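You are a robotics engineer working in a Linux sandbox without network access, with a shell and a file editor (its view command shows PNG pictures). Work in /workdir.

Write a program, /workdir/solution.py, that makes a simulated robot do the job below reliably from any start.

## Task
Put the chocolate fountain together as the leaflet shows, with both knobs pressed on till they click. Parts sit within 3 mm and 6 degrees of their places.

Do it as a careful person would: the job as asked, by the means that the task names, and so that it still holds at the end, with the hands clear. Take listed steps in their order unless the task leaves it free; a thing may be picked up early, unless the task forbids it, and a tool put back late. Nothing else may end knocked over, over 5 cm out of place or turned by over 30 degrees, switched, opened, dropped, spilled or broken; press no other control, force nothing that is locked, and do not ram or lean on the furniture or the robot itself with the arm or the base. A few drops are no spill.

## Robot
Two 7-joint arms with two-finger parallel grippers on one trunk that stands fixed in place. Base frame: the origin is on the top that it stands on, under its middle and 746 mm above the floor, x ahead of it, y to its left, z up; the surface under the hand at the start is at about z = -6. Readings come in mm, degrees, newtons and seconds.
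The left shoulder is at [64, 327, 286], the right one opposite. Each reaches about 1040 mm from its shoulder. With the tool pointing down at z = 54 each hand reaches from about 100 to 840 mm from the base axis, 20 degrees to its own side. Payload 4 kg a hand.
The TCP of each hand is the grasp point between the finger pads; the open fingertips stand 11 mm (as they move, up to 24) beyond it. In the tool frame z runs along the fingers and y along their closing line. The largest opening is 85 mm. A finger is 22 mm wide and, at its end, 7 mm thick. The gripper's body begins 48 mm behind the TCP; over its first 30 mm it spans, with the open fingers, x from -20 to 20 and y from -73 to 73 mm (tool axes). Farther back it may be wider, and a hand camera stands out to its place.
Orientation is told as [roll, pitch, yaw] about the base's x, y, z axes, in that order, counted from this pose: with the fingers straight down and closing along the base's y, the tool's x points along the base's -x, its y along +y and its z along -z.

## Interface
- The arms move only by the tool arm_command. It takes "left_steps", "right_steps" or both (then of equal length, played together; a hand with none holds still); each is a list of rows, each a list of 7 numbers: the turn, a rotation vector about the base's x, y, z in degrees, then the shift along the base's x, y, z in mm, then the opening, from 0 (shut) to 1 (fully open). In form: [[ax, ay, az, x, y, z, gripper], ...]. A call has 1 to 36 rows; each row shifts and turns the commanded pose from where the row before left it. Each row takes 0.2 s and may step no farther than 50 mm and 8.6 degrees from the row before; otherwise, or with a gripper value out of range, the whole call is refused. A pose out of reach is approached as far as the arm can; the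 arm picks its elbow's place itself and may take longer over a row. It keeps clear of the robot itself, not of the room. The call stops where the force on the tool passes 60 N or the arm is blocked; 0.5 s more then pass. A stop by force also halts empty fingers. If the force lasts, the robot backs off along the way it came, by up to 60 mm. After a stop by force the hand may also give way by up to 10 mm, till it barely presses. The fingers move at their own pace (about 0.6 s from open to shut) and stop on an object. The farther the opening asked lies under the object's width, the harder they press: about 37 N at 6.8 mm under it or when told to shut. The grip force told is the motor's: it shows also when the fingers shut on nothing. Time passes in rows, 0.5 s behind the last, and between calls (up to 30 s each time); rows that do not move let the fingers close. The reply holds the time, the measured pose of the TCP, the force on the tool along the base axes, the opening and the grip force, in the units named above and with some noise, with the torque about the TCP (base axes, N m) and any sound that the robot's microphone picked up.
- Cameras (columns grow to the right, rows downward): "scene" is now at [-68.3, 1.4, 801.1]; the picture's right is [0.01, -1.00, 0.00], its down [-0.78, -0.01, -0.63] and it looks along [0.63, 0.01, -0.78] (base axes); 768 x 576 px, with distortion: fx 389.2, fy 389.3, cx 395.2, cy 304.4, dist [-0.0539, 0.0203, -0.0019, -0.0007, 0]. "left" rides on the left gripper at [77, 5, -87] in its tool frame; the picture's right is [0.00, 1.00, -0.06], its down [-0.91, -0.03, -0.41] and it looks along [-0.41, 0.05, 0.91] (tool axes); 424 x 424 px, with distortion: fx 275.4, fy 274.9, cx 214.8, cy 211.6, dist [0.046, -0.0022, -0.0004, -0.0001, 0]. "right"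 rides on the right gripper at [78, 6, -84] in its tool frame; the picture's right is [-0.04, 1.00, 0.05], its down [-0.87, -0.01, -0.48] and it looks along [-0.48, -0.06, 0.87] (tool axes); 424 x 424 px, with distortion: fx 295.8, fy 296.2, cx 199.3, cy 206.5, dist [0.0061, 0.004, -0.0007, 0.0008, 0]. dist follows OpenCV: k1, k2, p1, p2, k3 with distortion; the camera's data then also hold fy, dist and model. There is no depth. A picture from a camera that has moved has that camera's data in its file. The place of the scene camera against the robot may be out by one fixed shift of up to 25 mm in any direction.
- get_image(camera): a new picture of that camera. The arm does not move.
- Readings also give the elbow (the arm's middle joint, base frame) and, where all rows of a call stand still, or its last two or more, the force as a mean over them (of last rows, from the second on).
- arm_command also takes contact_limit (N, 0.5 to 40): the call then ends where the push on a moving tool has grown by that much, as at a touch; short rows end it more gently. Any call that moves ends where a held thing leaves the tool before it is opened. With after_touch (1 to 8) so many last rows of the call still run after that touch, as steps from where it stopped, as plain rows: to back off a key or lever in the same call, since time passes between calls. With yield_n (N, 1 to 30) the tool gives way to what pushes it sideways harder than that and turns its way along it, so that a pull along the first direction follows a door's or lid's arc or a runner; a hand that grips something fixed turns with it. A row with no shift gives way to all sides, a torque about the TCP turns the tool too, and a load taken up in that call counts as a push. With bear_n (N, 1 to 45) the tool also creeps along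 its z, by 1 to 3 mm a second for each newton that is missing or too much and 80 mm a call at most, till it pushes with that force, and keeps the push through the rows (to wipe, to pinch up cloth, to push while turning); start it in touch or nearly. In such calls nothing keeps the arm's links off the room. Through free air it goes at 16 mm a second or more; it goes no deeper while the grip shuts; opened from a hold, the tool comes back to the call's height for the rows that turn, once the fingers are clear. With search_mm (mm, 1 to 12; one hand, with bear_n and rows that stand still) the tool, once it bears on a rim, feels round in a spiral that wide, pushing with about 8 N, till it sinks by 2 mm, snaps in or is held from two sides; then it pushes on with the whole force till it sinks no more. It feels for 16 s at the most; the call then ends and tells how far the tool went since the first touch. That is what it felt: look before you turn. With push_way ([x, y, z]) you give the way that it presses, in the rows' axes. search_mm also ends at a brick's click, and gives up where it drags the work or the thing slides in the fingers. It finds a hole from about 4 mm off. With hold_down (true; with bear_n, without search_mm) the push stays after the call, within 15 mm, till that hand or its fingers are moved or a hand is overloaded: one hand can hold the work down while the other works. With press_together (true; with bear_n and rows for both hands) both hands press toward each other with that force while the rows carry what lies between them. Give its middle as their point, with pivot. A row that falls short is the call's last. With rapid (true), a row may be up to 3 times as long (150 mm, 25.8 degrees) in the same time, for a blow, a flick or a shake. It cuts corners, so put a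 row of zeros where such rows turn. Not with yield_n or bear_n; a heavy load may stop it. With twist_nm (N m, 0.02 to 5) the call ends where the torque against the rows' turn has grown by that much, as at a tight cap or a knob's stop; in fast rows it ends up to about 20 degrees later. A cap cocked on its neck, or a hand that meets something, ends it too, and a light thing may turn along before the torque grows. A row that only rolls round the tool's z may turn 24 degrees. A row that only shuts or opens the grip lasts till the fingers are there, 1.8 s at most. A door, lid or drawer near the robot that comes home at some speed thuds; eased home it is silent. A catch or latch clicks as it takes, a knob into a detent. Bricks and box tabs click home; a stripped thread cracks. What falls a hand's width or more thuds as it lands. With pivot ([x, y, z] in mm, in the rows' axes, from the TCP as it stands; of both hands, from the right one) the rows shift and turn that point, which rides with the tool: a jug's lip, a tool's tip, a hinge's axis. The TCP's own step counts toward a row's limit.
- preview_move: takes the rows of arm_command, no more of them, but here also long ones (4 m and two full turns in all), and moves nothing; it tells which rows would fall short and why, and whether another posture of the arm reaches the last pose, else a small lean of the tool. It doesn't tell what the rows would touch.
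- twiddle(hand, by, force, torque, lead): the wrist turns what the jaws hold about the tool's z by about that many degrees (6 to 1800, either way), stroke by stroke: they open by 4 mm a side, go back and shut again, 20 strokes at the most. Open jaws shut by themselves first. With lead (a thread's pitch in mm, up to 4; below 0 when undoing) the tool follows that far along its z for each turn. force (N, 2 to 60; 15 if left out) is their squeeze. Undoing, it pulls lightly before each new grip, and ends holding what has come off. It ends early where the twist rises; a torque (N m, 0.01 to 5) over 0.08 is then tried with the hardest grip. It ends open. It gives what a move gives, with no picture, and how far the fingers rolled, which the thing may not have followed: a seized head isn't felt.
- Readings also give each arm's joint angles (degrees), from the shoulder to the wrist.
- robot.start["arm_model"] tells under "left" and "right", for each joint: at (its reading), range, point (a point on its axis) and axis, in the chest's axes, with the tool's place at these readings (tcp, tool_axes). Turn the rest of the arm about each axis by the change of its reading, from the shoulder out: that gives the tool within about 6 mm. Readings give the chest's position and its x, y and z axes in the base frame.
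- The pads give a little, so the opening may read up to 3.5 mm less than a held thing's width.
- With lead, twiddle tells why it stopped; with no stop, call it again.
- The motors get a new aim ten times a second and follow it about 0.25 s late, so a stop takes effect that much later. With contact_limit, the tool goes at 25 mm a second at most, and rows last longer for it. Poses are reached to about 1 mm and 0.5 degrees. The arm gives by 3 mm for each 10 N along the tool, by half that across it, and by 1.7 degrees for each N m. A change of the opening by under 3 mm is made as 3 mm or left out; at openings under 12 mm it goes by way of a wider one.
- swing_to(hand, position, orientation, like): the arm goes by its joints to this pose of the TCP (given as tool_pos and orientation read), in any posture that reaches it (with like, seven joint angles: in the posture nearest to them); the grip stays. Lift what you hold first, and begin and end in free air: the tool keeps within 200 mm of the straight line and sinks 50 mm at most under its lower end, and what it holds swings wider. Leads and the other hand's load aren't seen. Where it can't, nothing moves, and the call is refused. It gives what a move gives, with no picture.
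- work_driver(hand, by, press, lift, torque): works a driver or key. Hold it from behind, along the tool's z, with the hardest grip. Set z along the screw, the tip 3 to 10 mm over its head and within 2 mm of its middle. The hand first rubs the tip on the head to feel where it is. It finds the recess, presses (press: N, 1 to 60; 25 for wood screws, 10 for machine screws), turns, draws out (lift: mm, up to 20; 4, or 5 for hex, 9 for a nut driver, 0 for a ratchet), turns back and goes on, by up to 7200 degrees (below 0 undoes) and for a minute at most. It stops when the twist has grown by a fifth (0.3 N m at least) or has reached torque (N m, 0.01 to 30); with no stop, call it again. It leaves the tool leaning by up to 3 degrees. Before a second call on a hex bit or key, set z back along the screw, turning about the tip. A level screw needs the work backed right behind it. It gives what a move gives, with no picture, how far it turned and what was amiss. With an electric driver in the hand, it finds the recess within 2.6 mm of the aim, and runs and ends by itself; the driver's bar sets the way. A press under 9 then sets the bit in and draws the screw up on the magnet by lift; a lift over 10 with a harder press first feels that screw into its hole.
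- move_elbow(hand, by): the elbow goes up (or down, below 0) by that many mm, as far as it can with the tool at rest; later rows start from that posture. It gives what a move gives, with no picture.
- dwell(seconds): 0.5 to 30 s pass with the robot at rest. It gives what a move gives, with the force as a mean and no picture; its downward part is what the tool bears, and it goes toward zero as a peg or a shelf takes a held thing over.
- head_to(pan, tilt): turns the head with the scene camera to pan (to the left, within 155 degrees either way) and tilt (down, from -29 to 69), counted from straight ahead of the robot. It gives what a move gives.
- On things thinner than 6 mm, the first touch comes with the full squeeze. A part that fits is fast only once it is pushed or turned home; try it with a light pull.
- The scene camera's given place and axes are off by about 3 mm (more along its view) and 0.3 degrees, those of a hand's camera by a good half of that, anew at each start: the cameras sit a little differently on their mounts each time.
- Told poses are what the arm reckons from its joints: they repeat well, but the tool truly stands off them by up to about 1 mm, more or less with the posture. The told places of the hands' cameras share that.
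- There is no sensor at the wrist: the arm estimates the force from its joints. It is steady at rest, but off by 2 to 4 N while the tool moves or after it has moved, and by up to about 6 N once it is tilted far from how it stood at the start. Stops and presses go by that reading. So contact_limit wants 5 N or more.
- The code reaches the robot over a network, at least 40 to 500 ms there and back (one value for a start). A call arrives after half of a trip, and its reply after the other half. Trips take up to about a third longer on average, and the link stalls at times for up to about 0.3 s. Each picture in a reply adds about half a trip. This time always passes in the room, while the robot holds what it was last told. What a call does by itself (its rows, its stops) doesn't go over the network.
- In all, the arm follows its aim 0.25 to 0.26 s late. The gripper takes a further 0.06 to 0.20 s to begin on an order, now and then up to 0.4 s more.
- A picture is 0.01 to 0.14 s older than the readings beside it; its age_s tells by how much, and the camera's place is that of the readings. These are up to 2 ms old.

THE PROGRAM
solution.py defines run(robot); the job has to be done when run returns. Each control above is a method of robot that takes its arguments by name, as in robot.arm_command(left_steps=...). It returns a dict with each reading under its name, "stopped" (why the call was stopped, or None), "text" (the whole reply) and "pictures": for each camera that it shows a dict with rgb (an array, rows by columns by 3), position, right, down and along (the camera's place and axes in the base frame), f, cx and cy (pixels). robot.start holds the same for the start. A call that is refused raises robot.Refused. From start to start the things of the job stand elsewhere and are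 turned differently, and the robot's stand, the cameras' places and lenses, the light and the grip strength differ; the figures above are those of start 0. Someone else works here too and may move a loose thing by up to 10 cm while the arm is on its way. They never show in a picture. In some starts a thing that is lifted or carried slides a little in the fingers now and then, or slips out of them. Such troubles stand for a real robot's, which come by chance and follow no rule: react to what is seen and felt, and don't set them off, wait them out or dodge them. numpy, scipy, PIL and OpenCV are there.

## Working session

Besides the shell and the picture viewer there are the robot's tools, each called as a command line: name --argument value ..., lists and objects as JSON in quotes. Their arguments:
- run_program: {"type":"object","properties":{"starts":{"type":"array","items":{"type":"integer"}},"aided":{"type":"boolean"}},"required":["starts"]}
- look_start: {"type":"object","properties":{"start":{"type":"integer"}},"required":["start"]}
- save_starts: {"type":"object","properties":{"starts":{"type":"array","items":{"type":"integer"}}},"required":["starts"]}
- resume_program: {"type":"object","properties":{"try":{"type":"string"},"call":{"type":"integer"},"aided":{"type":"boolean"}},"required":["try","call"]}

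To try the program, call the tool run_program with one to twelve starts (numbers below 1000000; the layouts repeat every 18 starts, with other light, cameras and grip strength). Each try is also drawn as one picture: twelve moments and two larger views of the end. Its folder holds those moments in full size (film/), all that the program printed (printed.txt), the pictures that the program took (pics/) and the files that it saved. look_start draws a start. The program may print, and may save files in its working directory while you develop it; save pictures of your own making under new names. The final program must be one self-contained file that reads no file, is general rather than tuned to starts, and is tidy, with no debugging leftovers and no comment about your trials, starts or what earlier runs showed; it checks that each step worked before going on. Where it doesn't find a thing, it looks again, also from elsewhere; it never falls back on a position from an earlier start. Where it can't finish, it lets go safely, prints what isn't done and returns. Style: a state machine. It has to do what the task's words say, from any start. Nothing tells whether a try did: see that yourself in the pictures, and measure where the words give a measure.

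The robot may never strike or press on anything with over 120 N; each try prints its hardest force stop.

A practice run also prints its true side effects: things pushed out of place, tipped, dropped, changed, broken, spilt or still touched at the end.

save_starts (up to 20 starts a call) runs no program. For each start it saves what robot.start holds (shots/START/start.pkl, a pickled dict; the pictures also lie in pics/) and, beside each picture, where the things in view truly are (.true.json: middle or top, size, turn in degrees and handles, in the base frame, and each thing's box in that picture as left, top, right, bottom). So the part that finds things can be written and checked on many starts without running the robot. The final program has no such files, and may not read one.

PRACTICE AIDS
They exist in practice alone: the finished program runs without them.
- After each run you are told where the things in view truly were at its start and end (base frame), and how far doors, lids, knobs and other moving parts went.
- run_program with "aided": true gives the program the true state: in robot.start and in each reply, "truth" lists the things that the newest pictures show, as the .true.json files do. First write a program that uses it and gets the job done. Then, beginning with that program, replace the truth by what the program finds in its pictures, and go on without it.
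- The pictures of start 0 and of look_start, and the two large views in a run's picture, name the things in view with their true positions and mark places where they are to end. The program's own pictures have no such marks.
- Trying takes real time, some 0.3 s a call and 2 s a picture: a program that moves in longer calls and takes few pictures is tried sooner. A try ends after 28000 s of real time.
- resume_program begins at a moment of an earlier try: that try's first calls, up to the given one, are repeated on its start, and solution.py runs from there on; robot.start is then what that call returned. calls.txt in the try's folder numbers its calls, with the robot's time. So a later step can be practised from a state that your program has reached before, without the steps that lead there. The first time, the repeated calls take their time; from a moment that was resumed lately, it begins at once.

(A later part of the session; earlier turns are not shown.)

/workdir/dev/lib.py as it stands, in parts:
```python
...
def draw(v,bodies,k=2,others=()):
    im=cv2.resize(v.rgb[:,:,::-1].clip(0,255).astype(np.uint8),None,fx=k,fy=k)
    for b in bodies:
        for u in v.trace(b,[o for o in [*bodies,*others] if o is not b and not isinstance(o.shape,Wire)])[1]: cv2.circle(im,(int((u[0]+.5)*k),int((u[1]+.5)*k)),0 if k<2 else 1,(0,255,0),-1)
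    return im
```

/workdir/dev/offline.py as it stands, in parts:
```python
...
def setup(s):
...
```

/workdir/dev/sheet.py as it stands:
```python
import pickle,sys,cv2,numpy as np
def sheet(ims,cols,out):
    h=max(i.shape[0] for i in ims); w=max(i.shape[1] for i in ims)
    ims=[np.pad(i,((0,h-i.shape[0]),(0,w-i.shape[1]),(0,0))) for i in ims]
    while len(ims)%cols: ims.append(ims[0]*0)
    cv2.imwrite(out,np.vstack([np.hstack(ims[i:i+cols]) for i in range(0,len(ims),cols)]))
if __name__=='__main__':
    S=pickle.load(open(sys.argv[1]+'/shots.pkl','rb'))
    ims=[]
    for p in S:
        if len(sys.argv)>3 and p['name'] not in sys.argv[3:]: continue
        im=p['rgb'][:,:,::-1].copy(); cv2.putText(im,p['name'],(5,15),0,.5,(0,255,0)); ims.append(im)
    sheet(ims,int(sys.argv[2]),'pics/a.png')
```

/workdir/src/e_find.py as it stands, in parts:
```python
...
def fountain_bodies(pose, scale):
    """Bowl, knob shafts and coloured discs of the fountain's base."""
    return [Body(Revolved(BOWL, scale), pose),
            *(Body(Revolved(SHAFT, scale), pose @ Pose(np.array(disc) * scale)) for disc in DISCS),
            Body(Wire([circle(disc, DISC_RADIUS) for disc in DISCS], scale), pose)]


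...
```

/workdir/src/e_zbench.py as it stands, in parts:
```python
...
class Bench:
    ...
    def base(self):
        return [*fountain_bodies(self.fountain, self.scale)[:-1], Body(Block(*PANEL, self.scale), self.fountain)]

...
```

```bash
cd /workdir; cat src/d_view.py src/e_find.py
```

```text
# -------------------------------------------------------------------- seeing

class View:
    """One picture, undistorted, with its camera's pose and its edges."""

    BINS = 12

    def __init__(self, picture, name, mounts, blockers=()):
        self.name, self.mounts, self.blockers = name, mounts, list(blockers)
        axes = np.array([picture["right"], picture["down"], picture["along"]], float).T
        self.told = Pose(picture["position"], Rotation.from_matrix(axes).as_matrix())
        self.f = np.array([picture["f"], picture.get("fy", picture["f"])], float)
        self.c = np.array([picture["cx"], picture["cy"]], float)
        lens = np.array([[self.f[0], 0, self.c[0]], [0, self.f[1], self.c[1]], [0, 0, 1]])
        rgb = np.asarray(picture["rgb"], np.float32)
        self.size = np.array(rgb.shape[1::-1])
        maps = cv2.initUndistortRectifyMap(lens, np.array(picture.get("dist", np.zeros(5)), float), None, lens,
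                                           rgb.shape[1::-1], cv2.CV_32FC1)
        self.valid = (maps[0] > 2) & (maps[0] < self.size[0] - 3) & (maps[1] > 2) & (maps[1] < self.size[1] - 3)
        self.valid[[0, -1]] = self.valid[:, [0, -1]] = False
        self.rgb = cv2.GaussianBlur(cv2.remap(rgb, *maps, cv2.INTER_CUBIC, borderMode=cv2.BORDER_REPLICATE), (0, 0), 0.8)
        tone = np.sqrt(np.maximum(self.rgb, 0) + 25)
        grey = tone.mean(axis=2, keepdims=True)
        tone = grey + 1.8 * (tone - grey)
        gx, gy = (cv2.Scharr(tone, -1, *order, scale=1 / 32) for order in ((1, 0), (0, 1)))
        self.tensor = np.stack([np.sum(a * b, axis=2) for a, b in ((gx, gx), (gx, gy), (gy, gy))], axis=2)
        self.faint = max(7 * float(np.median(self.tensor[..., 0] + self.tensor[..., 2])), 0.012)
        self.spread = {}

    @property
    def camera(self):
        return self.told @ self.mounts[self.name]

    def pixels(self, points, camera=None):
        local = (camera or self.camera).local(points)
        return local[..., :2] / np.maximum(local[..., 2:], 1.0) * self.f + self.c

    def cells(self, pixels):
        at = np.clip(np.rint(pixels), 0, self.size - 1).astype(int)
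        return at[..., 1], at[..., 0]

    def shows(self, points, others=()):
        seen = self.valid[self.cells(self.pixels(points))]
        eye = self.camera.p
        for body in itertools.chain(self.blockers, others):
            seen &= ~body.hides(points, eye)
        return seen

    def colours(self, points):
        return self.rgb[self.cells(self.pixels(points))]

    def trace(self, body, others=(), step=2.5):
        """The body's visible outline: its points in the body's frame, their pixels and normals, the share in sight."""
        camera = self.camera
        spacing = step * norm(body.middle - camera.p) / self.f[0]
        local, tangents = body.shape.outline(body.pose.local(camera.p), spacing)
        seen = self.shows(body.pose(local), others)
        local, tangents = local[seen], tangents[seen]
        pixels = self.pixels(body.pose(local), camera)
        way = unit(self.pixels(body.pose(local + 0.1 * tangents), camera) - pixels)
        return local, pixels, way[:, ::-1] * [1, -1], float(seen.mean()) if len(seen) else 0.0

    def across(self, pixels, normals, offsets):
        """Squared contrast across and along the outline, at offsets from it."""
        at = (pixels[:, None] + offsets[:, None] * normals[:, None]).astype(np.float32)
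        xx, xy, yy = np.moveaxis(cv2.remap(self.tensor, at, None, cv2.INTER_CUBIC), 2, 0)
        nx, ny = normals[:, :1], normals[:, 1:]
        square = np.maximum(xx * nx * nx + 2 * xy * nx * ny + yy * ny * ny, 1e-9)
        return square, np.maximum(xx + yy - square, 0)

    def edges_near(self, pixels, normals, reach):
        """For each outline point the offset of the likeliest edge along its normal, and that edge's quality."""
        offsets = np.arange(-reach - 0.75, reach + 1, 0.75)
        square, stray = self.across(pixels, normals, offsets)
        quality = (square / (square + 8 * stray + self.faint))[:, 1:-1]
        level = np.log(square)
        left, mid, right = level[:, :-2], level[:, 1:-1], level[:, 2:]
        quality = quality * ((mid >= left) & (mid > right))
        where = offsets[1:-1] + 0.375 * (right - left) / np.maximum(2 * mid - left - right, 1e-6) * (quality > 0)
        best = np.argmax(quality * square[:, 1:-1] ** 0.15 * np.exp(-(where / reach) ** 2), axis=1)
        rows = np.arange(len(best))
        return where[rows, best], quality[rows, best]

    def response(self, slack):
        """Edge quality for each direction, spread over some pixels."""
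        if slack not in self.spread:
            xx, xy, yy = np.moveaxis(self.tensor, 2, 0)
            total = xx + yy
            crest = total >= 0.9 * cv2.GaussianBlur(total, (0, 0), 1.3)
            kernel = cv2.getStructuringElement(cv2.MORPH_ELLIPSE, (2 * slack + 1,) * 2)
            layers = []
            for nx, ny, _ in map(heading, np.arange(self.BINS) * 180 / self.BINS):
                square = xx * nx * nx + 2 * xy * nx * ny + yy * ny * ny
                quality = crest * square / (square + 8 * (total - square) + self.faint)
                layers.append(cv2.blur(cv2.dilate(np.uint8(255 * np.clip(quality, 0, 1)), kernel), (3, 3)))
            self.spread[slack] = np.array(layers) * self.valid
        return self.spread[slack]


def support(views, body, others=()):
    """How much of the body's visible outline lies on edges, and the largest share of it in sight."""
    marks, sight = [], 0.0
    for view in views:
        _, pixels, normals, share = view.trace(body, others)
        if len(pixels) >= 8:
            where, quality = view.edges_near(pixels, normals, 2.25)
            marks.append(quality * np.exp(-(where / 1.7) ** 2))
            sight = max(sight, share)
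    return (float(np.concatenate(marks).mean()) if marks else 0.0), sight


def fit(views, bodies_at, spread, others=(), reaches=(4.5, 3, 3, 1.5, 1.5), camera_at=None, start=None):
    """The parameters, each expected within its spread of zero, whose bodies lie best on the pictures' edges."""
    spread = np.asarray(spread, float)
    x = np.zeros(len(spread)) if start is None else np.array(start, float)
    camera_at = camera_at or (lambda view, _: view.camera)
    nudges = np.diag(spread * 1e-3)
    for reach in reaches:
        bodies = bodies_at(x)
        nudged = [bodies_at(x + nudge) for nudge in nudges]
        lhs, rhs = np.eye(len(x)), -x / spread
        for view in views:
            camera = camera_at(view, x)
            cameras = [camera_at(view, x + nudge) for nudge in nudges]
            for i, body in enumerate(bodies):
                rest = [b for b in bodies if b is not body and not isinstance(b.shape, Wire)]
                local, _, normals, _ = view.trace(body, [*others, *rest])
                if len(local) < 5:
                    continue
                pixels = view.pixels(body.pose(local), camera)
                where, quality = view.edges_near(pixels, normals, reach)
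                slopes = np.stack([np.sum((view.pixels(b[i].pose(local), c) - pixels) * normals, axis=1) * 1e3
                                   for b, c in zip(nudged, cameras)], axis=1)
                weight = quality ** 2 / (1 + (2.5 * where / reach) ** 2) / max(1.0, reach / 1.5) ** 2
                lhs += slopes.T @ (slopes * weight[:, None])
                rhs += slopes.T @ (weight * where)
        x = x + np.linalg.solve(lhs, rhs) * spread
    return x


def sweep(views, shape, axes, places, others=()):
    """How well the shape, so turned, matches the pictures at each of the places."""
    total, weight, best = np.zeros((3, len(places)))
    middles = places + axes @ shape.middle
    tiles = np.floor(places[:, 0] / 110) * 1000 + np.floor(places[:, 1] / 110)
    for view in views:
        camera = view.camera
        seen = view.shows(middles, others)
        for tile in np.unique(tiles[seen]):
            index = np.flatnonzero(seen & (tiles == tile))
            pose = Pose(places[index].mean(axis=0), axes)
            local, tangents = shape.outline(pose.local(camera.p), 5.0)
            pick = np.linspace(0, len(local) - 1, min(len(local), 70)).astype(int)
            local, tangents = local[pick], tangents[pick]
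            way = view.pixels(pose(local + 0.1 * tangents), camera) - view.pixels(pose(local), camera)
            bins = np.rint(np.arctan2(-way[:, 0], way[:, 1]) / np.pi * View.BINS).astype(int) % View.BINS
            at = np.float32(camera.local(places[index]))[:, None] + np.float32(local @ axes.T @ camera.R)
            rows, columns = view.cells(at[..., :2] / at[..., 2:] * np.float32(view.f) + np.float32(view.c))
            slack = int(np.clip(round(1.8 * view.f[0] / at[..., 2].mean()), 1, 4))
            inside = view.valid[rows, columns].mean(axis=1)
            marks = view.response(slack)[bins, rows, columns].mean(axis=1) / 255
            total[index] += marks
            weight[index] += inside
            best[index] = np.maximum(best[index], marks)
    return 0.7 * total / (weight + 0.3) + 0.3 * best


def peaks(scores, places, count, apart):
    """Indices of the best places, some way apart."""
    scores, found = scores.copy(), []
    while len(found) < count and scores.max() > 0:
        found.append(int(scores.argmax()))
        scores[norm(places[:, :2] - places[found[-1], :2]) < apart] = 0
    return found


def grid(xs, ys, step, z=0.0):
    x, y = np.meshgrid(np.arange(*xs, step), np.arange(*ys, step))
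    return np.stack([x.ravel(), y.ravel(), np.full(x.size, z)], axis=1)


def fountain_bodies(pose, scale):
    """Bowl, knob shafts and coloured discs of the fountain's base."""
    return [Body(Revolved(BOWL, scale), pose),
            *(Body(Revolved(SHAFT, scale), pose @ Pose(np.array(disc) * scale)) for disc in DISCS),
            Body(Wire([circle(disc, DISC_RADIUS) for disc in DISCS], scale), pose)]


def panel_outline(scale):
    (x, _, _), (_, y, z) = PANEL
    return Wire([[(x, 90, z), (x, y, z), (-x, y, z), (-x, 90, z)], *(circle(disc, DISC_RADIUS) for disc in DISCS)], scale)


def find_fountain(views, places, yaws):
    """Pose and scale of the fountain's base, or None."""
    found = []
    for scale in (0.9, 0.93, 0.96, 0.99, 1.02):
        bowl, panel = Revolved(BOWL, scale), panel_outline(scale)
        for i in peaks(sweep(views, bowl, np.eye(3), places), places, 2, 30):
            place = places[i] + fit(views, lambda x: [Body(bowl, Pose(places[i] + x))], (5, 5, 4), reaches=(4.5, 3, 1.5))
            standing = Body(bowl, Pose(place))
            mark = support(views, standing)[0]
            if mark > 0.2:
                panel_mark, yaw = max((support(views, Body(panel, Pose(place, turn(UP * yaw))), [standing])[0], yaw)
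                                      for yaw in yaws)
                found.append((mark + panel_mark, yaw, scale, place))
    if not found:
        return None
    _, yaw, scale, place = max(found, key=lambda entry: entry[0])
    return Pose(place, turn(UP * yaw)), scale


def find_leaflet(view, fountain, table_z):
    """The bodies of the leaflet's stand, which is beside the board on the robot's side; None if it does not show."""
    places = fountain(grid((-400, -170), (-220, 240), 5)) * [1, 1, 0] + UP * table_z
    found = []
    for yaw, scale in itertools.product(range(-24, 25, 2), (0.9, 0.93, 0.96, 0.99, 1.02)):
        axes = turn(UP * yaw) @ fountain.R
        scores = sweep([view], Wire(LEAFLET_EDGES, scale), axes, places)
        found.append((scores.max(), scale, Pose(places[scores.argmax()], axes)))
    fitted = []
    for _, scale, pose in sorted(found, key=lambda entry: -entry[0])[:6]:
        def stand(x):
            return [Body(Wire(LEAFLET_EDGES, scale + x[3]), Pose(pose.p + [x[0], x[1], 0], turn(UP * x[2]) @ pose.R))]
        x = fit([view], stand, (6, 6, 2, 0.02))
        fitted.append((support([view], stand(x)[0])[0], stand(x)[0].pose, scale + x[3]))
    mark, pose, scale = max(fitted, key=lambda entry: entry[0])
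    return leaflet_bodies(pose, scale) if mark > 0.45 else None
```

```bash
cd /workdir; cat src/e_zbench.py src/f_arm.py
```

```text
class Part(Body):
    """A loose part; its pose is None while it is not known."""

    def __init__(self, kind, shape):
        super().__init__(shape, None)
        self.kind, self.seated = kind, False


def refit(views, body, others, shift=4.0, tilt=8.0, reaches=(4.5, 3, 3, 1.5, 1.5)):
    """The body moved onto the pictures' edges, by about the given shift and tilt at most."""
    def moved(x):
        R = turn(x[3:6]) @ turn(body.pose.axis * x[6])
        return [Body(body.shape, body.pose.turned(R, body.middle).moved(x[:3]))]
    spin = 60 if isinstance(body.shape, Auger) else 1e-3
    return moved(fit(views, moved, np.r_[np.ones(3) * shift, np.ones(3) * tilt, spin], others, reaches))[0]


def colour_of(views, body, others):
    """The body's typical colour as the logarithms of red over green and of green over blue, or None."""
    skin = body.shape.core.skin(4) if isinstance(body.shape, Auger) else body.shape.skin(4)
    points = body.pose(skin)
    solid = Body(getattr(body.shape, "core", body.shape), body.pose)
    samples = np.concatenate([view.colours(points[view.shows(points, [solid, *others])]) for view in views])
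    return np.median(-np.diff(np.log(np.maximum(samples, 0) + 6), axis=1), axis=0) if len(samples) else None


class Bench:
    """What is known of the work place: the fountain's base, the leaflet, the loose parts and the cameras' mounts."""

    def __init__(self):
        self.mounts = {name: Pose() for name in ("scene", "left", "right")}
        self.fountain, self.scale = None, 1.0
        self.leaflet, self.parts = [], []

    def at(self, points):
        return self.fountain(np.asarray(points, float) * self.scale)

    def base(self):
        return [*fountain_bodies(self.fountain, self.scale)[:-1], Body(Block(*PANEL, self.scale), self.fountain)]

    def ground(self):
        table = Block((-900, -1100, -90), (600, 1100, BOARD[0][2]), self.scale)
        return [Body(table, self.fountain), Body(Block(*BOARD, self.scale), self.fountain)]

    def things(self, without=None):
        """All that stands on the table and the board."""
        return self.base() + self.leaflet + [part for part in self.parts if part.pose and part is not without]

    def floor(self, points):
        """Height of the table, the board, the panel or the bowl under each point."""
        local = self.fountain.local(points) / self.scale
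        height = np.full(len(local), float(BOARD[0][2]))
        for low, high in (BOARD, PANEL):
            height[np.all((local[:, :2] > low[:2]) & (local[:, :2] < high[:2]), axis=1)] = high[2]
        radius, (rim, bottom) = norm(local[:, :2]), BOWL[6:8]
        height = np.where(radius < rim[0], np.interp(radius, *zip(bottom, rim)), height)
        return self.fountain.p[2] + height * self.scale

    def calibrate(self, views, reaches):
        """Fits the base's pose and scale together with the errors of the cameras' told poses."""
        names = list(self.mounts)

        def bodies(x):
            return fountain_bodies(Pose(self.fountain.p + x[:3], turn(UP * x[3]) @ self.fountain.R), self.scale + x[4])

        def mount(name, x):
            error = x[5:].reshape(-1, 6)[names.index(name)]
            return Pose(error[:3], turn(error[3:]))

        spread = [8, 8, 6, 3, 0.03] + [15] * 3 + [0.3] * 3 + [1.7, 1.7, 2.5, 0.2, 0.2, 0.2] * 2
        start = np.concatenate([np.zeros(5)] + [np.r_[pose.p, rotvec_of(pose.R)] for pose in self.mounts.values()])
        x = fit(views, bodies, spread, self.base()[-1:] + self.things()[len(self.base()):], reaches,
                lambda view, x: view.told @ mount(view.name, x), start)
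        self.fountain, self.scale = bodies(x)[0].pose, self.scale + x[4]
        self.mounts.update({name: mount(name, x) for name in names})

    def upright_poses(self, shape, places):
        """Ways and places for a part that stands, or leans over an edge of the board."""
        standing = np.c_[places[:, :2], self.floor(places)]
        if isinstance(shape, Auger):
            return [(turn(UP * spin), standing) for spin in range(0, 360, 90)]
        poses = [(np.eye(3), standing)]
        local = self.fountain.local(places)[:, :2]
        low, high = (np.array(corner[:2]) * self.scale for corner in BOARD)
        for axis, sense in itertools.product((0, 1), (1, -1)):
            beyond = sense * (local[:, axis] - (high if sense > 0 else low)[axis])
            along = (local[:, 1 - axis] > low[1 - axis]) & (local[:, 1 - axis] < high[1 - axis])
            band = along & (beyond > -2) & (beyond < 0.8 * shape.radius)
            if band.any() and shape.height < 2 * shape.radius:
                slope = min(-BOARD[0][2] * self.scale / (1.45 * shape.radius), 0.7)
                axes = turn_onto(UP, UP + sense * slope * self.fountain.R[:, axis])
                poses.append((axes, np.c_[places[band, :2], self.fountain.p[2] - slope * beyond[band]]))
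        return poses

    def fallen_poses(self, shape, places):
        """Ways and places for a part that lies on its side or upside down."""
        step = 6 if isinstance(shape, Auger) else 15
        ways = [turn([180, 0, 0])] * (not isinstance(shape, Auger))
        if shape.height > 0.96 * shape.radius:
            ways += [turn(UP * yaw) @ turn([0, 90, 0]) for yaw in range(0, 360, step)]
        skin, floor = shape.skin(6), self.floor(places)
        return [(axes, np.c_[(places - axes @ shape.middle)[:, :2], floor - (skin @ axes[2]).min()]) for axes in ways]

    def measure(self, views, body, others, **spread):
        """Refits a part at rest; one that comes out nearly upright on the floor is set exactly so."""
        body = refit(views, body, others, **spread)
        floor = self.floor(body.middle[None])[0]
        if angle_between(body.pose.axis, UP) < 6 and abs(body.pose.p[2] - floor) < 3:
            level = body.pose.turned(turn_onto(body.pose.axis, UP), body.middle)
            body = refit(views, Body(body.shape, level.moved(UP * (floor - level.p[2]))), others,
                         (2, 2, 1e-3), 1e-3, (2.25, 1.5))
        return body

    def candidates(self, part, views, poses, count=5):
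        """The likeliest bodies for a part, best first, each with its mark."""
        others = self.things(part)
        rough = []
        for axes, places in poses:
            scores = sweep(views, part.shape, axes, places, others)
            rough += [(scores[i], Body(part.shape, Pose(places[i], axes))) for i in peaks(scores, places, count, 14)]
        found = []
        for _, body in sorted(rough, key=lambda entry: -entry[0])[:count + 3]:
            near = [view for view in views if view.shows(body.middle[None], others)[0]]
            body = self.measure(near, body, others)
            found.append((self.mark(part.kind, body, near, others), body))
        return sorted(found, key=lambda entry: -entry[0])

    def mark(self, kind, body, views, others):
        return support(views, body, others)[0]


# -------------------------------------------------------------------- moving

class Setback(Exception):
    """A step did not work out; the job recovers and tries again."""


TOLD_ZERO = np.diag([-1.0, 1.0, -1.0])
OPEN = 85.0


def about(axis, degrees):
    """A stack of rotations about the y (1) or z (2) axis."""
    c, s = np.cos(np.radians(degrees)), np.sin(np.radians(degrees))
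    i, j = (axis + 1) % 3, (axis + 2) % 3
    R = np.zeros(np.shape(degrees) + (3, 3))
    R[..., axis, axis], R[..., i, i], R[..., j, j], R[..., j, i], R[..., i, j] = 1, c, c, s, -s
    return R


def gaps(balls, bodies):
    """For each set of balls, its least distance from the bodies."""
    flat = balls.reshape(-1, 4)
    least = np.full(len(flat), 60.0)
    for body in bodies:
        least = np.minimum(least, body.distance(flat[:, :3], flat[:, 3] + 40) - flat[:, 3])
    return least.reshape(balls.shape[:-1]).min(axis=-1)


class Link:
    """The connection to the robot, with its latest readings."""

    def __init__(self, robot):
        self.robot, self.readings = robot, dict(robot.start)

    def call(self, control, **arguments):
        try:
            reply = getattr(self.robot, control)(**arguments)
        except self.robot.Refused as refusal:
            raise Setback(f"{control} was refused: {refusal}") from None
        self.readings.update(reply)
        return reply


class Arm:
    """One arm: its kinematics, the room it takes up, and its moves."""

    SWIVELS = np.array([0.0, -25, 25, -50, 50, -75, 75])

    def __init__(self, link, name):
        self.link, self.name = link, name
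        self.side = 1 if name == "left" else -1
        self.opening = OPEN
        self.load = None
        self.read_model(link.readings["arm_model"][name])
        picture = link.readings["pictures"].get(name) or link.call("get_image", camera=name)["pictures"][name]
        self.eye, self.gaze = self.pose.local(picture["position"]), np.array(picture["along"]) @ self.pose.R

    def read_model(self, model):
        """Link lengths and joint senses, from the model turned back to its upright zero posture."""
        frame = Pose(self.link.readings["chest position"], np.array(self.link.readings["chest axes"]).T)
        points, senses = [], []
        for point, axis, angle in zip(model["point"], model["axis"], model["at"]):
            points.append(frame(point))
            senses.append(np.sign(np.sum(frame.R @ axis)))
            frame = frame @ Pose().turned(turn(-angle * unit(axis)), np.array(point))
        self.senses, self.limits = np.array(senses), np.array(model["range"])
        self.shoulder = np.array([*points[0][:2], points[1][2]])
        self.upper, self.fore = points[3][2] - points[1][2], points[5][2] - points[3][2]
        self.offsets = points[2][1] - points[0][1], points[5][1] - points[2][1]
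        self.hand = frame(model["tcp"])[2] - points[5][2]
        self.flange = frame.R @ np.array(model["tool_axes"]).T

    def reading(self, what):
        return np.array(self.link.readings[f"{self.name}_{what}"], float)

    @property
    def pose(self):
        told = Rotation.from_euler("xyz", self.reading("orientation"), degrees=True)
        return Pose(self.reading("tool_pos"), told.as_matrix() @ TOLD_ZERO)

    @property
    def joints(self):
        return self.reading("joint angles")

    @property
    def width(self):
        return float(self.reading("gripper_width"))

    def forward(self, joints):
        """Elbow, wrist, TCP and tool axes for rows of joint angles."""
        q = (joints * self.senses).T
        upper = about(2, q[0]) @ about(1, q[1])
        rolled = upper @ about(2, q[2])
        fore = rolled @ about(1, q[3])
        axes = fore @ about(2, q[4]) @ about(1, q[5]) @ about(2, q[6]) @ self.flange
        elbow = self.shoulder + upper @ [0, self.offsets[0], self.upper]
        wrist = elbow + fore @ [0, self.offsets[1], self.fore]
        return elbow, wrist, wrist + self.hand * axes[..., 2], axes

    def postures(self, pose):
        """Joint angles for a pose, one row for each elbow swivel and wrist flip, and how awkward each is."""
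        target = pose.p - self.hand * pose.axis - self.shoulder
        (a, b), c3, s3 = self.offsets, np.cos(np.radians(self.SWIVELS)), np.sin(np.radians(self.SWIVELS))
        u, v = 2 * self.upper * self.fore, 2 * a * self.fore * s3
        rest = (target @ target - a * a - b * b - 2 * a * b * c3 - self.upper ** 2 - self.fore ** 2) / np.hypot(u, v)
        q4 = np.arctan2(v, u) + np.arccos(np.clip(rest, -1, 1))
        out = self.fore * np.sin(q4)
        wx, wy, wz = out * c3 - b * s3, a + out * s3 + b * c3, self.upper + self.fore * np.cos(q4)
        level = np.sqrt(np.maximum(target[:2] @ target[:2] - wy ** 2, 0))
        q1 = np.arctan2(target[1], target[0]) - np.arctan2(wy, level)
        q2 = np.arctan2(level, target[2]) - np.arctan2(wx, wz)
        q1, q2, q4 = np.degrees([q1, q2, q4])
        fore = about(2, q1) @ about(1, q2) @ about(2, self.SWIVELS) @ about(1, q4)
        W = fore.transpose(0, 2, 1) @ pose.R @ self.flange.T
        q5, q6, q7 = np.degrees([np.arctan2(W[:, 1, 2], W[:, 0, 2]), np.arccos(np.clip(W[:, 2, 2], -1, 1)),
                                 np.arctan2(W[:, 2, 1], -W[:, 2, 0])])
        rows = np.concatenate([np.stack([q1, q2, self.SWIVELS, q4, q5 + flip, q6 * sense, q7 + flip], axis=1)
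                               for flip, sense in ((0, 1), (180, -1))])
        joints = (rows * self.senses + 180) % 360 - 180
        room = np.minimum(joints - self.limits[:, 0], self.limits[:, 1] - joints).min(axis=1)
        cost = (np.abs(joints[:, 2]) / 60 + np.abs(joints[:, 4]) / 200 + np.maximum(25 - room, 0) / 10
                + np.maximum(20 - np.abs(joints[:, 5]), 0) / 10)
        reached = np.tile((np.abs(rest) < 1) & (level > 0), 2) & (room > 7)
        return joints, np.where(reached, cost, np.inf)

    def link_balls(self, joints):
        elbow, wrist, _, _ = self.forward(joints)
        share = np.linspace(0, 1, 7)[:, None]
        centres = np.concatenate([elbow[:, None] + 0.7 * share * (self.shoulder - elbow)[:, None],
                                  elbow[:, None] + share * (wrist - elbow)[:, None]], axis=1)
        return np.concatenate([centres, np.full(centres.shape[:2] + (1,), 54.0)], axis=2)

    def balls(self, joints):
        """Arm, hand and load as balls, for rows of joint angles."""
        _, _, tcp, axes = self.forward(joints)
        local = hand_balls(round(self.width))
        if self.load:
            skin = self.load.pose(self.load.shape.skin(14))
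            local = np.concatenate([local, np.c_[skin, np.zeros(len(skin))]])
        placed = np.repeat(local[None], len(joints), axis=0)
        placed[..., :3] = local[:, :3] @ axes.transpose(0, 2, 1) + tcp[:, None]
        return np.concatenate([placed, self.link_balls(joints)], axis=1)

    def fingers(self, grow):
        return [Body(block, self.pose) for block in finger_blocks(self.width, grow)]

    def bodies(self):
        """The arm as it stands, as something in the way of the other arm or of a camera."""
        elbow, wrist, _, _ = self.forward(self.joints)
        ends = [self.shoulder * [1, 1, 0], self.shoulder, elbow, wrist, self.pose([0, 0, -120])]
        rods = [Body(Revolved([(0, -40), (54, -40), (54, norm(b - a) + 40), (0, norm(b - a) + 40)]),
                     Pose(a, turn_onto(UP, b - a))) for a, b in zip(ends, ends[1:])]
        blocks = [Block((-22, -75, -95), (22, 75, -35)), Block((30, -48, -165), (105, 48, -75))]
        return rods + [Body(block, self.pose) for block in blocks] + self.fingers(2.0)

    def leg_is_free(self, start, end, obstacles, margins):
        """Whether the joints' straight way keeps clear; at its ends it may be as near as the margins say."""
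        share = np.linspace(0, 1, int(np.abs(end - start) @ [0.5, 0.5, 0.3, 0.4, 0.2, 0.25, 0.1]) + 3)
        joints = start + share[:, None] * (end - start)
        tcp = self.forward(joints)[2]
        wanted = np.minimum(28, np.minimum(margins[0] + 0.15 * norm(tcp - tcp[0]), margins[1] + 0.15 * norm(tcp - tcp[-1])))
        return all(np.all(gaps(self.balls(joints[i::3]), obstacles) >= wanted[i::3]) for i in range(3))

    def route(self, goal, obstacles):
        """Postures that lead clear of the obstacles to the goal, by way of raised poses if need be."""
        start = self.joints
        margins = np.minimum(gaps(self.balls(np.array([start, goal])), obstacles) - 3, 28)

        def exits(joints, margin):
            _, _, tcp, axes = self.forward(joints)
            inward = unit((self.shoulder - tcp) * [1, 1, 0])
            found = [(joints, margin)]
            for rise, back in ((50, 0), (110, 0), (110, 70), (190, 0), (190, 110), (280, 60), (330, 170), (0, -80), (90, -80)):
                options, cost = self.postures(Pose(tcp + rise * UP + back * inward, axes))
                change = np.where(np.isfinite(cost), np.abs(options - joints).max(axis=1), np.inf)
                if change.min() < 70 and self.leg_is_free(joints, options[change.argmin()], obstacles, (margin, 28)):
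                    found.append((options[change.argmin()], 28))
            return found

        if self.leg_is_free(start, goal, obstacles, margins):
            return [goal]
        pairs = sorted(itertools.product(exits(start, margins[0]), exits(goal, margins[1])),
                       key=lambda pair: norm(pair[0][0] - start) + norm(pair[1][0] - goal))
        for middles in ([], [(self.high_posture(420), 28)], [(self.high_posture(520), 28)]):
            for first, last in pairs:
                stops = [first, *middles, last]
                if all(self.leg_is_free(a[0], b[0], obstacles, (a[1], b[1])) for a, b in zip(stops, stops[1:])):
                    return [joints for joints, _ in stops] + [goal]
        raise Setback(f"no clear way for the {self.name} arm")

    def high_posture(self, height):
        """The arm at its own side, with the hand over everything on the table."""
        options, cost = self.postures(Pose([400, 440 * self.side, height], tool_axes(15 * self.side, 10)))
        return options[cost.argmin()]

    def travel(self, goal, obstacles):
        here = self.joints
        for stop in self.route(goal, obstacles):
            if np.abs(stop - here).max() > 0.3:
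                self.swing(here, stop)
            here = stop

    def swing(self, start, end):
        """Goes by the joints, in pieces short enough for each to be taken straight."""
        _, _, tcp, axes = self.forward(np.linspace(start, end, 9))
        bulge = norm(tcp - np.linspace(tcp[0], tcp[-1], 9)).max()
        if bulge > 90 or tcp[:, 2].min() < min(tcp[0, 2], tcp[-1, 2]) - 20 or np.abs(end - start).max() > 150:
            self.swing(start, (start + end) / 2)
            self.swing((start + end) / 2, end)
            return
        angles = Rotation.from_matrix(axes[-1] @ TOLD_ZERO).as_euler("xyz", degrees=True)
        reply = self.link.call("swing_to", hand=self.name, position=tcp[-1].tolist(), orientation=angles.tolist(),
                               like=end.tolist())
        self.check_load()
        if reply["stopped"] or norm(self.pose.p - tcp[-1]) > 8:
            raise Setback(f"the {self.name} arm was stopped on its way: {reply['stopped']}")

    def rows(self, rows, **options):
        steps = [[*map(float, row), self.opening / OPEN] for row in rows]
        reply = self.link.call("arm_command", **{f"{self.name}_steps": steps}, **options)
        self.check_load()
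        return reply

    def glide(self, goal, speed=100.0, touch=None):
        """Goes straight to a pose; tells whether it got there without being stopped."""
        here = self.pose
        step = np.r_[rotvec_of(goal.R @ here.R.T), goal.p - here.p]
        count = int(np.clip(np.ceil(max(norm(step[:3]) / 4, norm(step[3:]) / (0.2 * speed))), 1, 36))
        return not self.rows([step / count] * count, **({"contact_limit": touch} if touch else {}))["stopped"]

    def settle(self, goal, within=0.3):
        """Trims away what is left between the tool and a pose next to it."""
        for _ in range(4):
            here = self.pose
            if norm(goal.p - here.p) < within and norm(rotvec_of(goal.R @ here.R.T)) < within:
                return
            self.glide(goal, 20)

    def set_opening(self, width):
        self.opening = float(np.clip(width, 0, OPEN))
        self.rows([np.zeros(6)] * 2)

    def check_load(self):
        if self.load and self.width < self.load.least_width:
            self.load = None
            raise Setback(f"the part has left the {self.name} hand")
```

```bash
cd /workdir; cat dev/lib.py dev/offline.py dev/collect.py; cat tab.py
```

```text
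import pickle,sys,glob,json,time,os
os.environ['OPENBLAS_NUM_THREADS']='1'
sys.path.insert(0,'/workdir/dev')
from sheet import sheet
for f in sorted(glob.glob('/workdir/src/*.py')): exec(compile(open(f).read(),f,'exec'))
np.set_printoptions(precision=2,suppress=True,linewidth=170)
def draw(v,bodies,k=2,others=()):
    im=cv2.resize(v.rgb[:,:,::-1].clip(0,255).astype(np.uint8),None,fx=k,fy=k)
    for b in bodies:
        for u in v.trace(b,[o for o in [*bodies,*others] if o is not b and not isinstance(o.shape,Wire)])[1]: cv2.circle(im,(int((u[0]+.5)*k),int((u[1]+.5)*k)),0 if k<2 else 1,(0,255,0),-1)
    return im
exec(open('/workdir/dev/lib.py').read())
def load(s,bench):
    S=pickle.load(open(glob.glob(f'/workdir/runs/00[789]_start{s}/shots.pkl')[0],'rb'))
    link=Link(type('R',(),{'start':pickle.load(open(f'/workdir/shots/{s}/start.pkl','rb'))})); arms=[Arm(link,h) for h in('left','right')]
    V={}; T={}
    for p in S:
        link.readings.update(p['state']); c=p['cam']
        V[p['name']]=View(p,c,bench.mounts,[b for a in arms for b in (a.fingers(2) if a.name==c else a.bodies())])
        for t in p['truth'] or []:
            if not any(k[0]==t['name'] and norm(np.array(k[1])-t['centre'])<5 for k in T): T[(t['name'],tuple(t['centre']))]=t
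    for t in json.load(open(f'/workdir/shots/{s}/pics/000_scene.true.json'))['things']:
        if not any(k[0]==t['name'] and norm(np.array(k[1])-t['centre'])<5 for k in T): T[(t['name'],tuple(t['centre']))]=t
    V.pop('lleaf',None)
    b=[t for t in T.values() if 'board' in t['name']][0]; sc=b['size'][0]/840; R=turn(UP*(b['yaw']-90)); P=Pose(np.array([*b['centre'][:2],b['foot_top_z'][0]+14*sc])-R@[20*sc,10*sc,0],R)
    return V,list(T.values()),P,sc,arms
def setup(s):
    bench=Bench(); V,T,P,sc,arms=load(s,bench)
    fn=f'/tmp/cal{s}.pkl'
    if os.path.exists(fn):
        bench.fountain,bench.scale,m,bench.leaflet=pickle.load(open(fn,'rb')); bench.mounts.update(m)
    else:
        t=time.time()
        f0,_=find_fountain([V['scene']],grid((300,850),(-350,350),5,8),range(-90,90,3)); y=round(bearing(f0.R[:,0]))
        H=[v for n,v in V.items() if n[1]=='K']
        bench.fountain,bench.scale=find_fountain([V['lK1'],V['lK2']],np.concatenate([grid((-40,40),(-40,40),3,z)+f0.p*[1,1,0] for z in (0,8,16)]),range(y-8,y+9))
        bench.mounts['scene']=Pose((bench.fountain.p-f0.p)@V['scene'].told.R)
        bench.calibrate(list(V.values()),(6,4.5,3,3,2.25,1.5,1.5))
        bench.leaflet=find_leaflet(V['scene'],bench.fountain,bench.fountain.p[2]-14*bench.scale)
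        l=[t for t in T if 'leaflet' in t['name']][0]
        print(s,'%.0fs'%(time.time()-t),f0.p-P.p,bench.fountain.p-P.p,round(bearing(bench.fountain.R[:,0])-bearing(P.R[:,0]),1),round(bench.scale/sc,4),bench.mounts['left'].p,bench.mounts['right'].p,round(min(support([v],bench.base()[0],bench.base()[1:])[0] for v in H),2),bench.leaflet[2].pose.p[:2]-l['centre'][:2])
        pickle.dump((bench.fountain,bench.scale,bench.mounts,bench.leaflet),open(fn,'wb'))
    return bench,V,T,arms
import pickle
def run(robot):
    link=Link(robot); arms=[Arm(link,h) for h in('left','right')]; mounts={k:Pose() for k in('left','right','scene')}; shots=[]
    def shoot(c,tag):
        r=link.call('get_image',camera=c); p=dict(r['pictures'][c]); p.update(name=tag,cam=c,truth=r.get('truth'),state={k:v for k,v in link.readings.items() if k not in('pictures','text','truth')}); shots.append(p)
        return View(p,c,mounts,[b for a in arms for b in (a.fingers(2) if a.name==c else a.bodies())])
    mast=[Body(Block((-160,-70,0),(40,70,880)),Pose())]
    for a in arms:
        if a.pose.p[2]<370: a.glide(a.pose.moved(UP*(370-a.pose.p[2])))
    for a,o in(arms,arms[::-1]):
        a.travel(a.high_posture(390),mast+o.bodies()+[Body(Block((200,-900,-50),(1200,900,290)),Pose())])
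    link.call('head_to',pan=0,tilt=52)
    v=shoot('scene','scene')
    base,sc=find_fountain([v],grid((300,850),(-350,350),5,8),range(-90,90,3))
    leaf=find_leaflet(v,base,base.p[2]-14)
    obs=mast+leaf+[Body(Block((-200,-480,-50),(250,480,100)),base),Body(Block((-150,150,-50),(0,330,175)),base)]
    def look(a,o,target,dists,zen,azs,tag):
        C=[]
        for (i,d),(j,z),(k,az) in itertools.product(enumerate(dists),enumerate(zen),enumerate(azs)):
            R=base.R@tool_axes(az,z-22); P=Pose(target-d*(R@a.gaze)-R@a.eye,R); q,c=a.postures(P)
            C+=[(cc+i*.7+j*.7+k*.4,qq) for qq,cc in zip(q,c) if cc<9]
        for c,q in sorted(C,key=lambda e:e[0]):
            if gaps(a.balls(q[None]),obs+o.bodies())[0]>15:
                a.travel(q,obs+o.bodies()); return shoot(a.name,a.name[0]+tag)
        print(tag,'no view')
    for a,o in(arms,arms[::-1]):
        s=a.side
        look(a,o,base([20,320*s,0]),(400,360),(10,20,30,40),(0,-30*s,30*s),'A')
        look(a,o,base([20,270*s,0]),(380,340),(35,25),(-80*s,-60*s),'C')
        look(a,o,base([110,90*s,0]),(380,330,290),(5,15,25),(-90*s,-60*s,-30*s),'B')
        look(a,o,base([0,30,60]),(270,300),(25,15),(-150*s,-130*s,-110*s),'K1')
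        look(a,o,base([0,30,60]),(250,280),(45,35),(-60*s,-40*s),'K2')
        look(a,o,base([0,30,60]),(250,280,320),(20,10),(40*s,20*s,0),'K3')
        if s==1: look(a,o,leaf[0].middle,(370,330),(50,40,30),(-160,-140,160,-120),'leaf')
        a.travel(a.high_posture(390),obs+o.bodies())
    pickle.dump(shots,open('shots.pkl','wb'))
import json,glob,numpy as np,pickle
import sys
for s in map(int,sys.argv[1:]):
    T={}
    for c in ['scene','left','right']:
        for t in json.load(open(f'shots/{s}/pics/000_{c}.true.json'))['things']:
            T[(t['name'],tuple(t['centre']))]=t
    b=[t for t in T.values() if t['name']=='fountain work board'][0]
    a=np.radians(b['yaw']-90); R=np.array([[np.cos(a),-np.sin(a)],[np.sin(a),np.cos(a)]])
    d=pickle.load(open(f'shots/{s}/start.pkl','rb'))
    print('== start',s,b['centre'],b['yaw'],b['size'],b['foot_top_z'], d['left_tool_pos'],d['right_tool_pos'],d['head pan, tilt'])
    for k in sorted(T):
        t=T[k]
        if t is b: continue
        l=R.T@(np.array(t['centre'][:2])-b['centre'][:2])
        print('  %-28s'%t['name'],t['centre'],'loc',np.round(l),t.get('size'),t.get('yaw'),t.get('tilt'),t.get('foot_top_z',t.get('top_z')),{x:t[x] for x in t if x not in ('name','centre','size','yaw','tilt','foot_top_z','box','top_z','corners')} or '')
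```

View /workdir/start0/pics/000_scene.png

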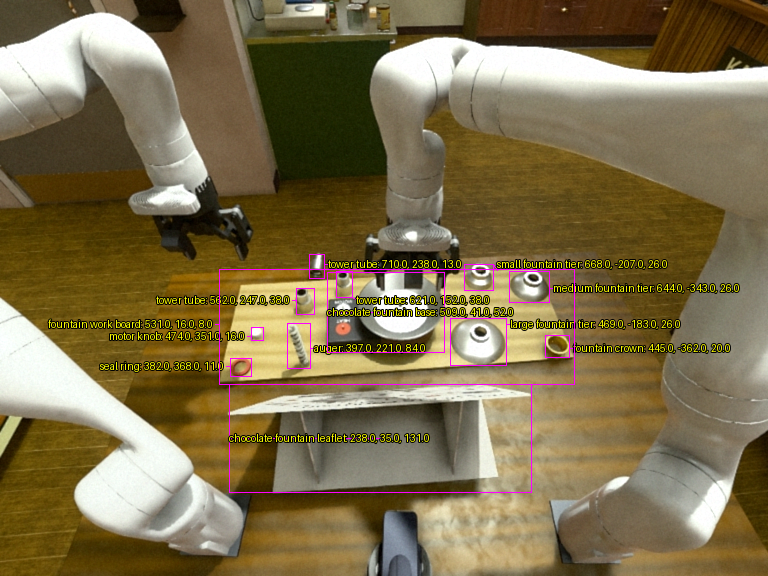

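```bash
cd /workdir; ls runs; ls runs/007_start0 2>/dev/null | head; python3 tab.py 0 1; ls /tmp/cal*.pkl; cat dev/sheet.py; cat shots/0/pics/000_scene.true.json | head -c 1500
```

```text
002_start1
004_start0
005_start18
006_start18
007_start0
007_start14
008_start1
008_start2
008_start3
008_start4
008_start5
008_start6
008_start7
008_start8
009_start10
009_start11
009_start12
009_start13
009_start15
009_start16
009_start17
009_start9
calls.txt
film
film.png
pics
printed.txt
shots.pkl
solution.py
== start 0 [531.0, 16.0, 8.0] 96.0 [819.0, 292.0, 29.0] [-6.0, 23.0] [433.8, 328.1, 319.9] [376.3, -10.9, 311.5] [0.8, 51.1]
  auger                        [397.0, 221.0, 84.0] loc [-112.  218.] [20.0, 20.0, 154.0] -156.0 0 [7.0, 161.0] 
  chocolate fountain base      [509.0, 41.0, 52.0] loc [-19.  27.] [274.0, 196.0, 90.0] 96.0 0 [7.0, 97.0] 
  chocolate fountain leaflet   [238.0, 35.0, 131.0] loc [-289.   50.] [434.0, 199.0, 274.0] 95.0 0 [-6.0, 268.0] 
  fountain crown               [445.0, -362.0, 20.0] loc [-125. -367.] [53.0, 53.0, 26.0] -30.0 0 [7.0, 34.0] 
  large fountain tier          [469.0, -183.0, 26.0] loc [ -82. -191.] [133.0, 133.0, 37.0] -5.0 0 [7.0, 44.0] 
  medium fountain tier         [644.0, -343.0, 26.0] loc [  75. -369.] [105.0, 105.0, 37.0] 8.0 0 [7.0, 44.0] 
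  motor knob                   [474.0, 351.0, 16.0] loc [-22. 339.] [26.0, 26.0, 18.0] -122.0 0 [7.0, 25.0] 
  seal ring                    [382.0, 368.0, 11.0] loc [-111.  366.] None None None 14.0 
  small fountain tier          [668.0, -207.0, 26.0] loc [ 113. -236.] [78.0, 78.0, 37.0] -100.0 0 [7.0, 44.0] 
  tower tube                   [562.0, 247.0, 38.0] loc [ 55. 226.] [40.0, 40.0, 60.0] 163.0 0 [7.0, 68.0] 
  tower tube                   [621.0, 152.0, 38.0] loc [104. 126.] [40.0, 40.0, 60.0] -125.0 0 [7.0, 68.0] 
  tower tube                   [710.0, 238.0, 13.0] loc [201. 202.] [40.0, 40.0, 60.0] 91.0 90 [-12.0, 37.0] 
== start 1 [564.0, -134.0, 6.0] 87.0 [816.0, 291.0, 29.0] [-9.0, 21.0] [423.8, 177.5, 341.9] [484.3, -247.1, 293.5] [-9.9, 53.1]
  auger                        [479.0, 111.0, 82.0] loc [-98. 240.] [20.0, 20.0, 153.0] 85.0 0 [5.0, 159.0] 
  chocolate fountain base      [546.0, -107.0, 50.0] loc [-19.  26.] [273.0, 195.0, 89.0] 87.0 0 [5.0, 94.0] 
  chocolate fountain leaflet   [267.0, -161.0, 120.0] loc [-295.  -43.] [406.0, 186.0, 257.0] 89.0 0 [-9.0, 248.0] 
  fountain crown               [488.0, -485.0, 18.0] loc [ -58. -354.] [52.0, 52.0, 26.0] -8.0 0 [5.0, 31.0] 
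  heat knob                    [711.0, 200.0, 14.0] loc [129. 341.] [26.0, 26.0, 17.0] -20.0 0 [5.0, 23.0] 
  large fountain tier          [485.0, -364.0, 23.0] loc [ -67. -234.] [132.0, 132.0, 37.0] -148.0 0 [5.0, 42.0] 
  medium fountain tier         [663.0, -444.0, 23.0] loc [ 115. -304.] [105.0, 105.0, 37.0] -46.0 0 [5.0, 42.0] 
  motor knob                   [696.0, 256.0, 14.0] loc [111. 396.] [26.0, 26.0, 17.0] 87.0 0 [5.0, 23.0] 
  seal ring                    [600.0, 251.0, 8.0] loc [ 16. 386.] None None None 11.0 
  small fountain tier          [701.0, -236.0, 23.0] loc [142. -95.] [78.0, 78.0, 37.0] -119.0 0 [5.0, 42.0] 
  tower tube                   [390.0, 169.0, 11.0] loc [-190.  293.] [40.0, 40.0, 60.0] -98.0 90 [-14.0, 35.0] 
  tower tube                   [711.0, 34.0, 35.0] loc [138. 175.] [40.0, 40.0, 60.0] 64.0 0 [5.0, 65.0] 
  tower tube                   [761.0, -106.0, 11.0] loc [195.  38.] [40.0, 40.0, 60.0] -90.0 90 [-17.0, 39.0] 
/tmp/cal0.pkl
/tmp/cal1.pkl
/tmp/cal10.pkl
/tmp/cal11.pkl
/tmp/cal12.pkl
/tmp/cal13.pkl
/tmp/cal14.pkl
/tmp/cal15.pkl
/tmp/cal16.pkl
/tmp/cal17.pkl
/tmp/cal2.pkl
/tmp/cal3.pkl
/tmp/cal4.pkl
/tmp/cal5.pkl
/tmp/cal6.pkl
/tmp/cal7.pkl
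/tmp/cal8.pkl
/tmp/cal9.pkl
import pickle,sys,cv2,numpy as np
def sheet(ims,cols,out):
    h=max(i.shape[0] for i in ims); w=max(i.shape[1] for i in ims)
    ims=[np.pad(i,((0,h-i.shape[0]),(0,w-i.shape[1]),(0,0))) for i in ims]
    while len(ims)%cols: ims.append(ims[0]*0)
    cv2.imwrite(out,np.vstack([np.hstack(ims[i:i+cols]) for i in range(0,len(ims),cols)]))
if __name__=='__main__':
    S=pickle.load(open(sys.argv[1]+'/shots.pkl','rb'))
    ims=[]
    for p in S:
        if len(sys.argv)>3 and p['name'] not in sys.argv[3:]: continue
        im=p['rgb'][:,:,::-1].copy(); cv2.putText(im,p['name'],(5,15),0,.5,(0,255,0)); ims.append(im)
    sheet(ims,int(sys.argv[2]),'pics/a.png')
{"time_s": 0.0, "things": [{"name": "seal ring", "centre": [382.0, 368.0, 11.0], "corners": [[373.0, 387.0, 8.0], [362.0, 363.0, 8.0], [389.0, 347.0, 8.0], [402.0, 376.0, 8.0]], "top_z": 14.0, "box": [230, 358, 251, 376]}, {"name": "auger", "centre": [397.0, 221.0, 84.0], "size": [20.0, 20.0, 154.0], "yaw": -156.0, "tilt": 0, "foot_top_z": [7.0, 161.0], "box": [287, 323, 310, 368]}, {"name": "tower tube", "centre": [710.0, 238.0, 13.0], "size": [40.0, 40.0, 60.0], "yaw": 91.0, "tilt": 90, "foot_top_z": [-12.0, 37.0], "box": [309, 254, 324, 278]}, {"name": "large fountain tier", "centre": [469.0, -183.0, 26.0], "size": [133.0, 133.0, 37.0], "yaw": -5.0, "tilt": 0, "foot_top_z": [7.0, 44.0], "box": [450, 318, 506, 365]}, {"name": "tower tube", "centre": [621.0, 152.0, 38.0], "size": [40.0, 40.0, 60.0], "yaw": -125.0, "tilt": 0, "foot_top_z": [7.0, 68.0], "box": [336, 271, 352, 297]}, {"name": "medium fountain tier", "centre": [644.0, -343.0, 26.0], "size": [105.0, 105.0, 37.0], "yaw": 8.0, "tilt": 0, "foot_top_z": [7.0, 44.0], "box": [509, 271, 549, 302]}, {"name": "tower tube", "centre": [562.0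, 247.0, 38.0], "size": [40.0, 40.0, 60.0], "yaw": 163.0, "tilt": 0, "foot_top_z": [7.0, 68.0], "box": [296, 288, 314, 314]}, {"name": "small fountain tier", "centre": [668.0, -207.0, 26.0], "size": [78.0, 78.0, 37.0], "yaw": -100.0, "tilt": 0, "foot_top_z": [7.0, 44.0], "box": [464, 264, 493, 290]}, {"name": "fountain crown", "centre": [445.0, -362.0, 20.0], "size": [53.0, 53.0, 26.0], 
```

```bash
cd /workdir; cat > /tmp/t1.py <<'E'
exec(open('/workdir/dev/offline.py').read())
s=13
bench,V,T,arms=setup(s)
print(V.keys())
ims=[draw(V[n],fountain_bodies(bench.fountain,bench.scale),2,bench.base()[-1:]) for n in ('lK1','lK2','rK2','rK3')]
sheet(ims,2,'pics/a.png')
E
python3 /tmp/t1.py
```

```text
dict_keys(['scene', 'lA', 'lC', 'lK1', 'lK2', 'lK3', 'rA', 'rC', 'rB', 'rK1', 'rK2', 'rK3'])
```

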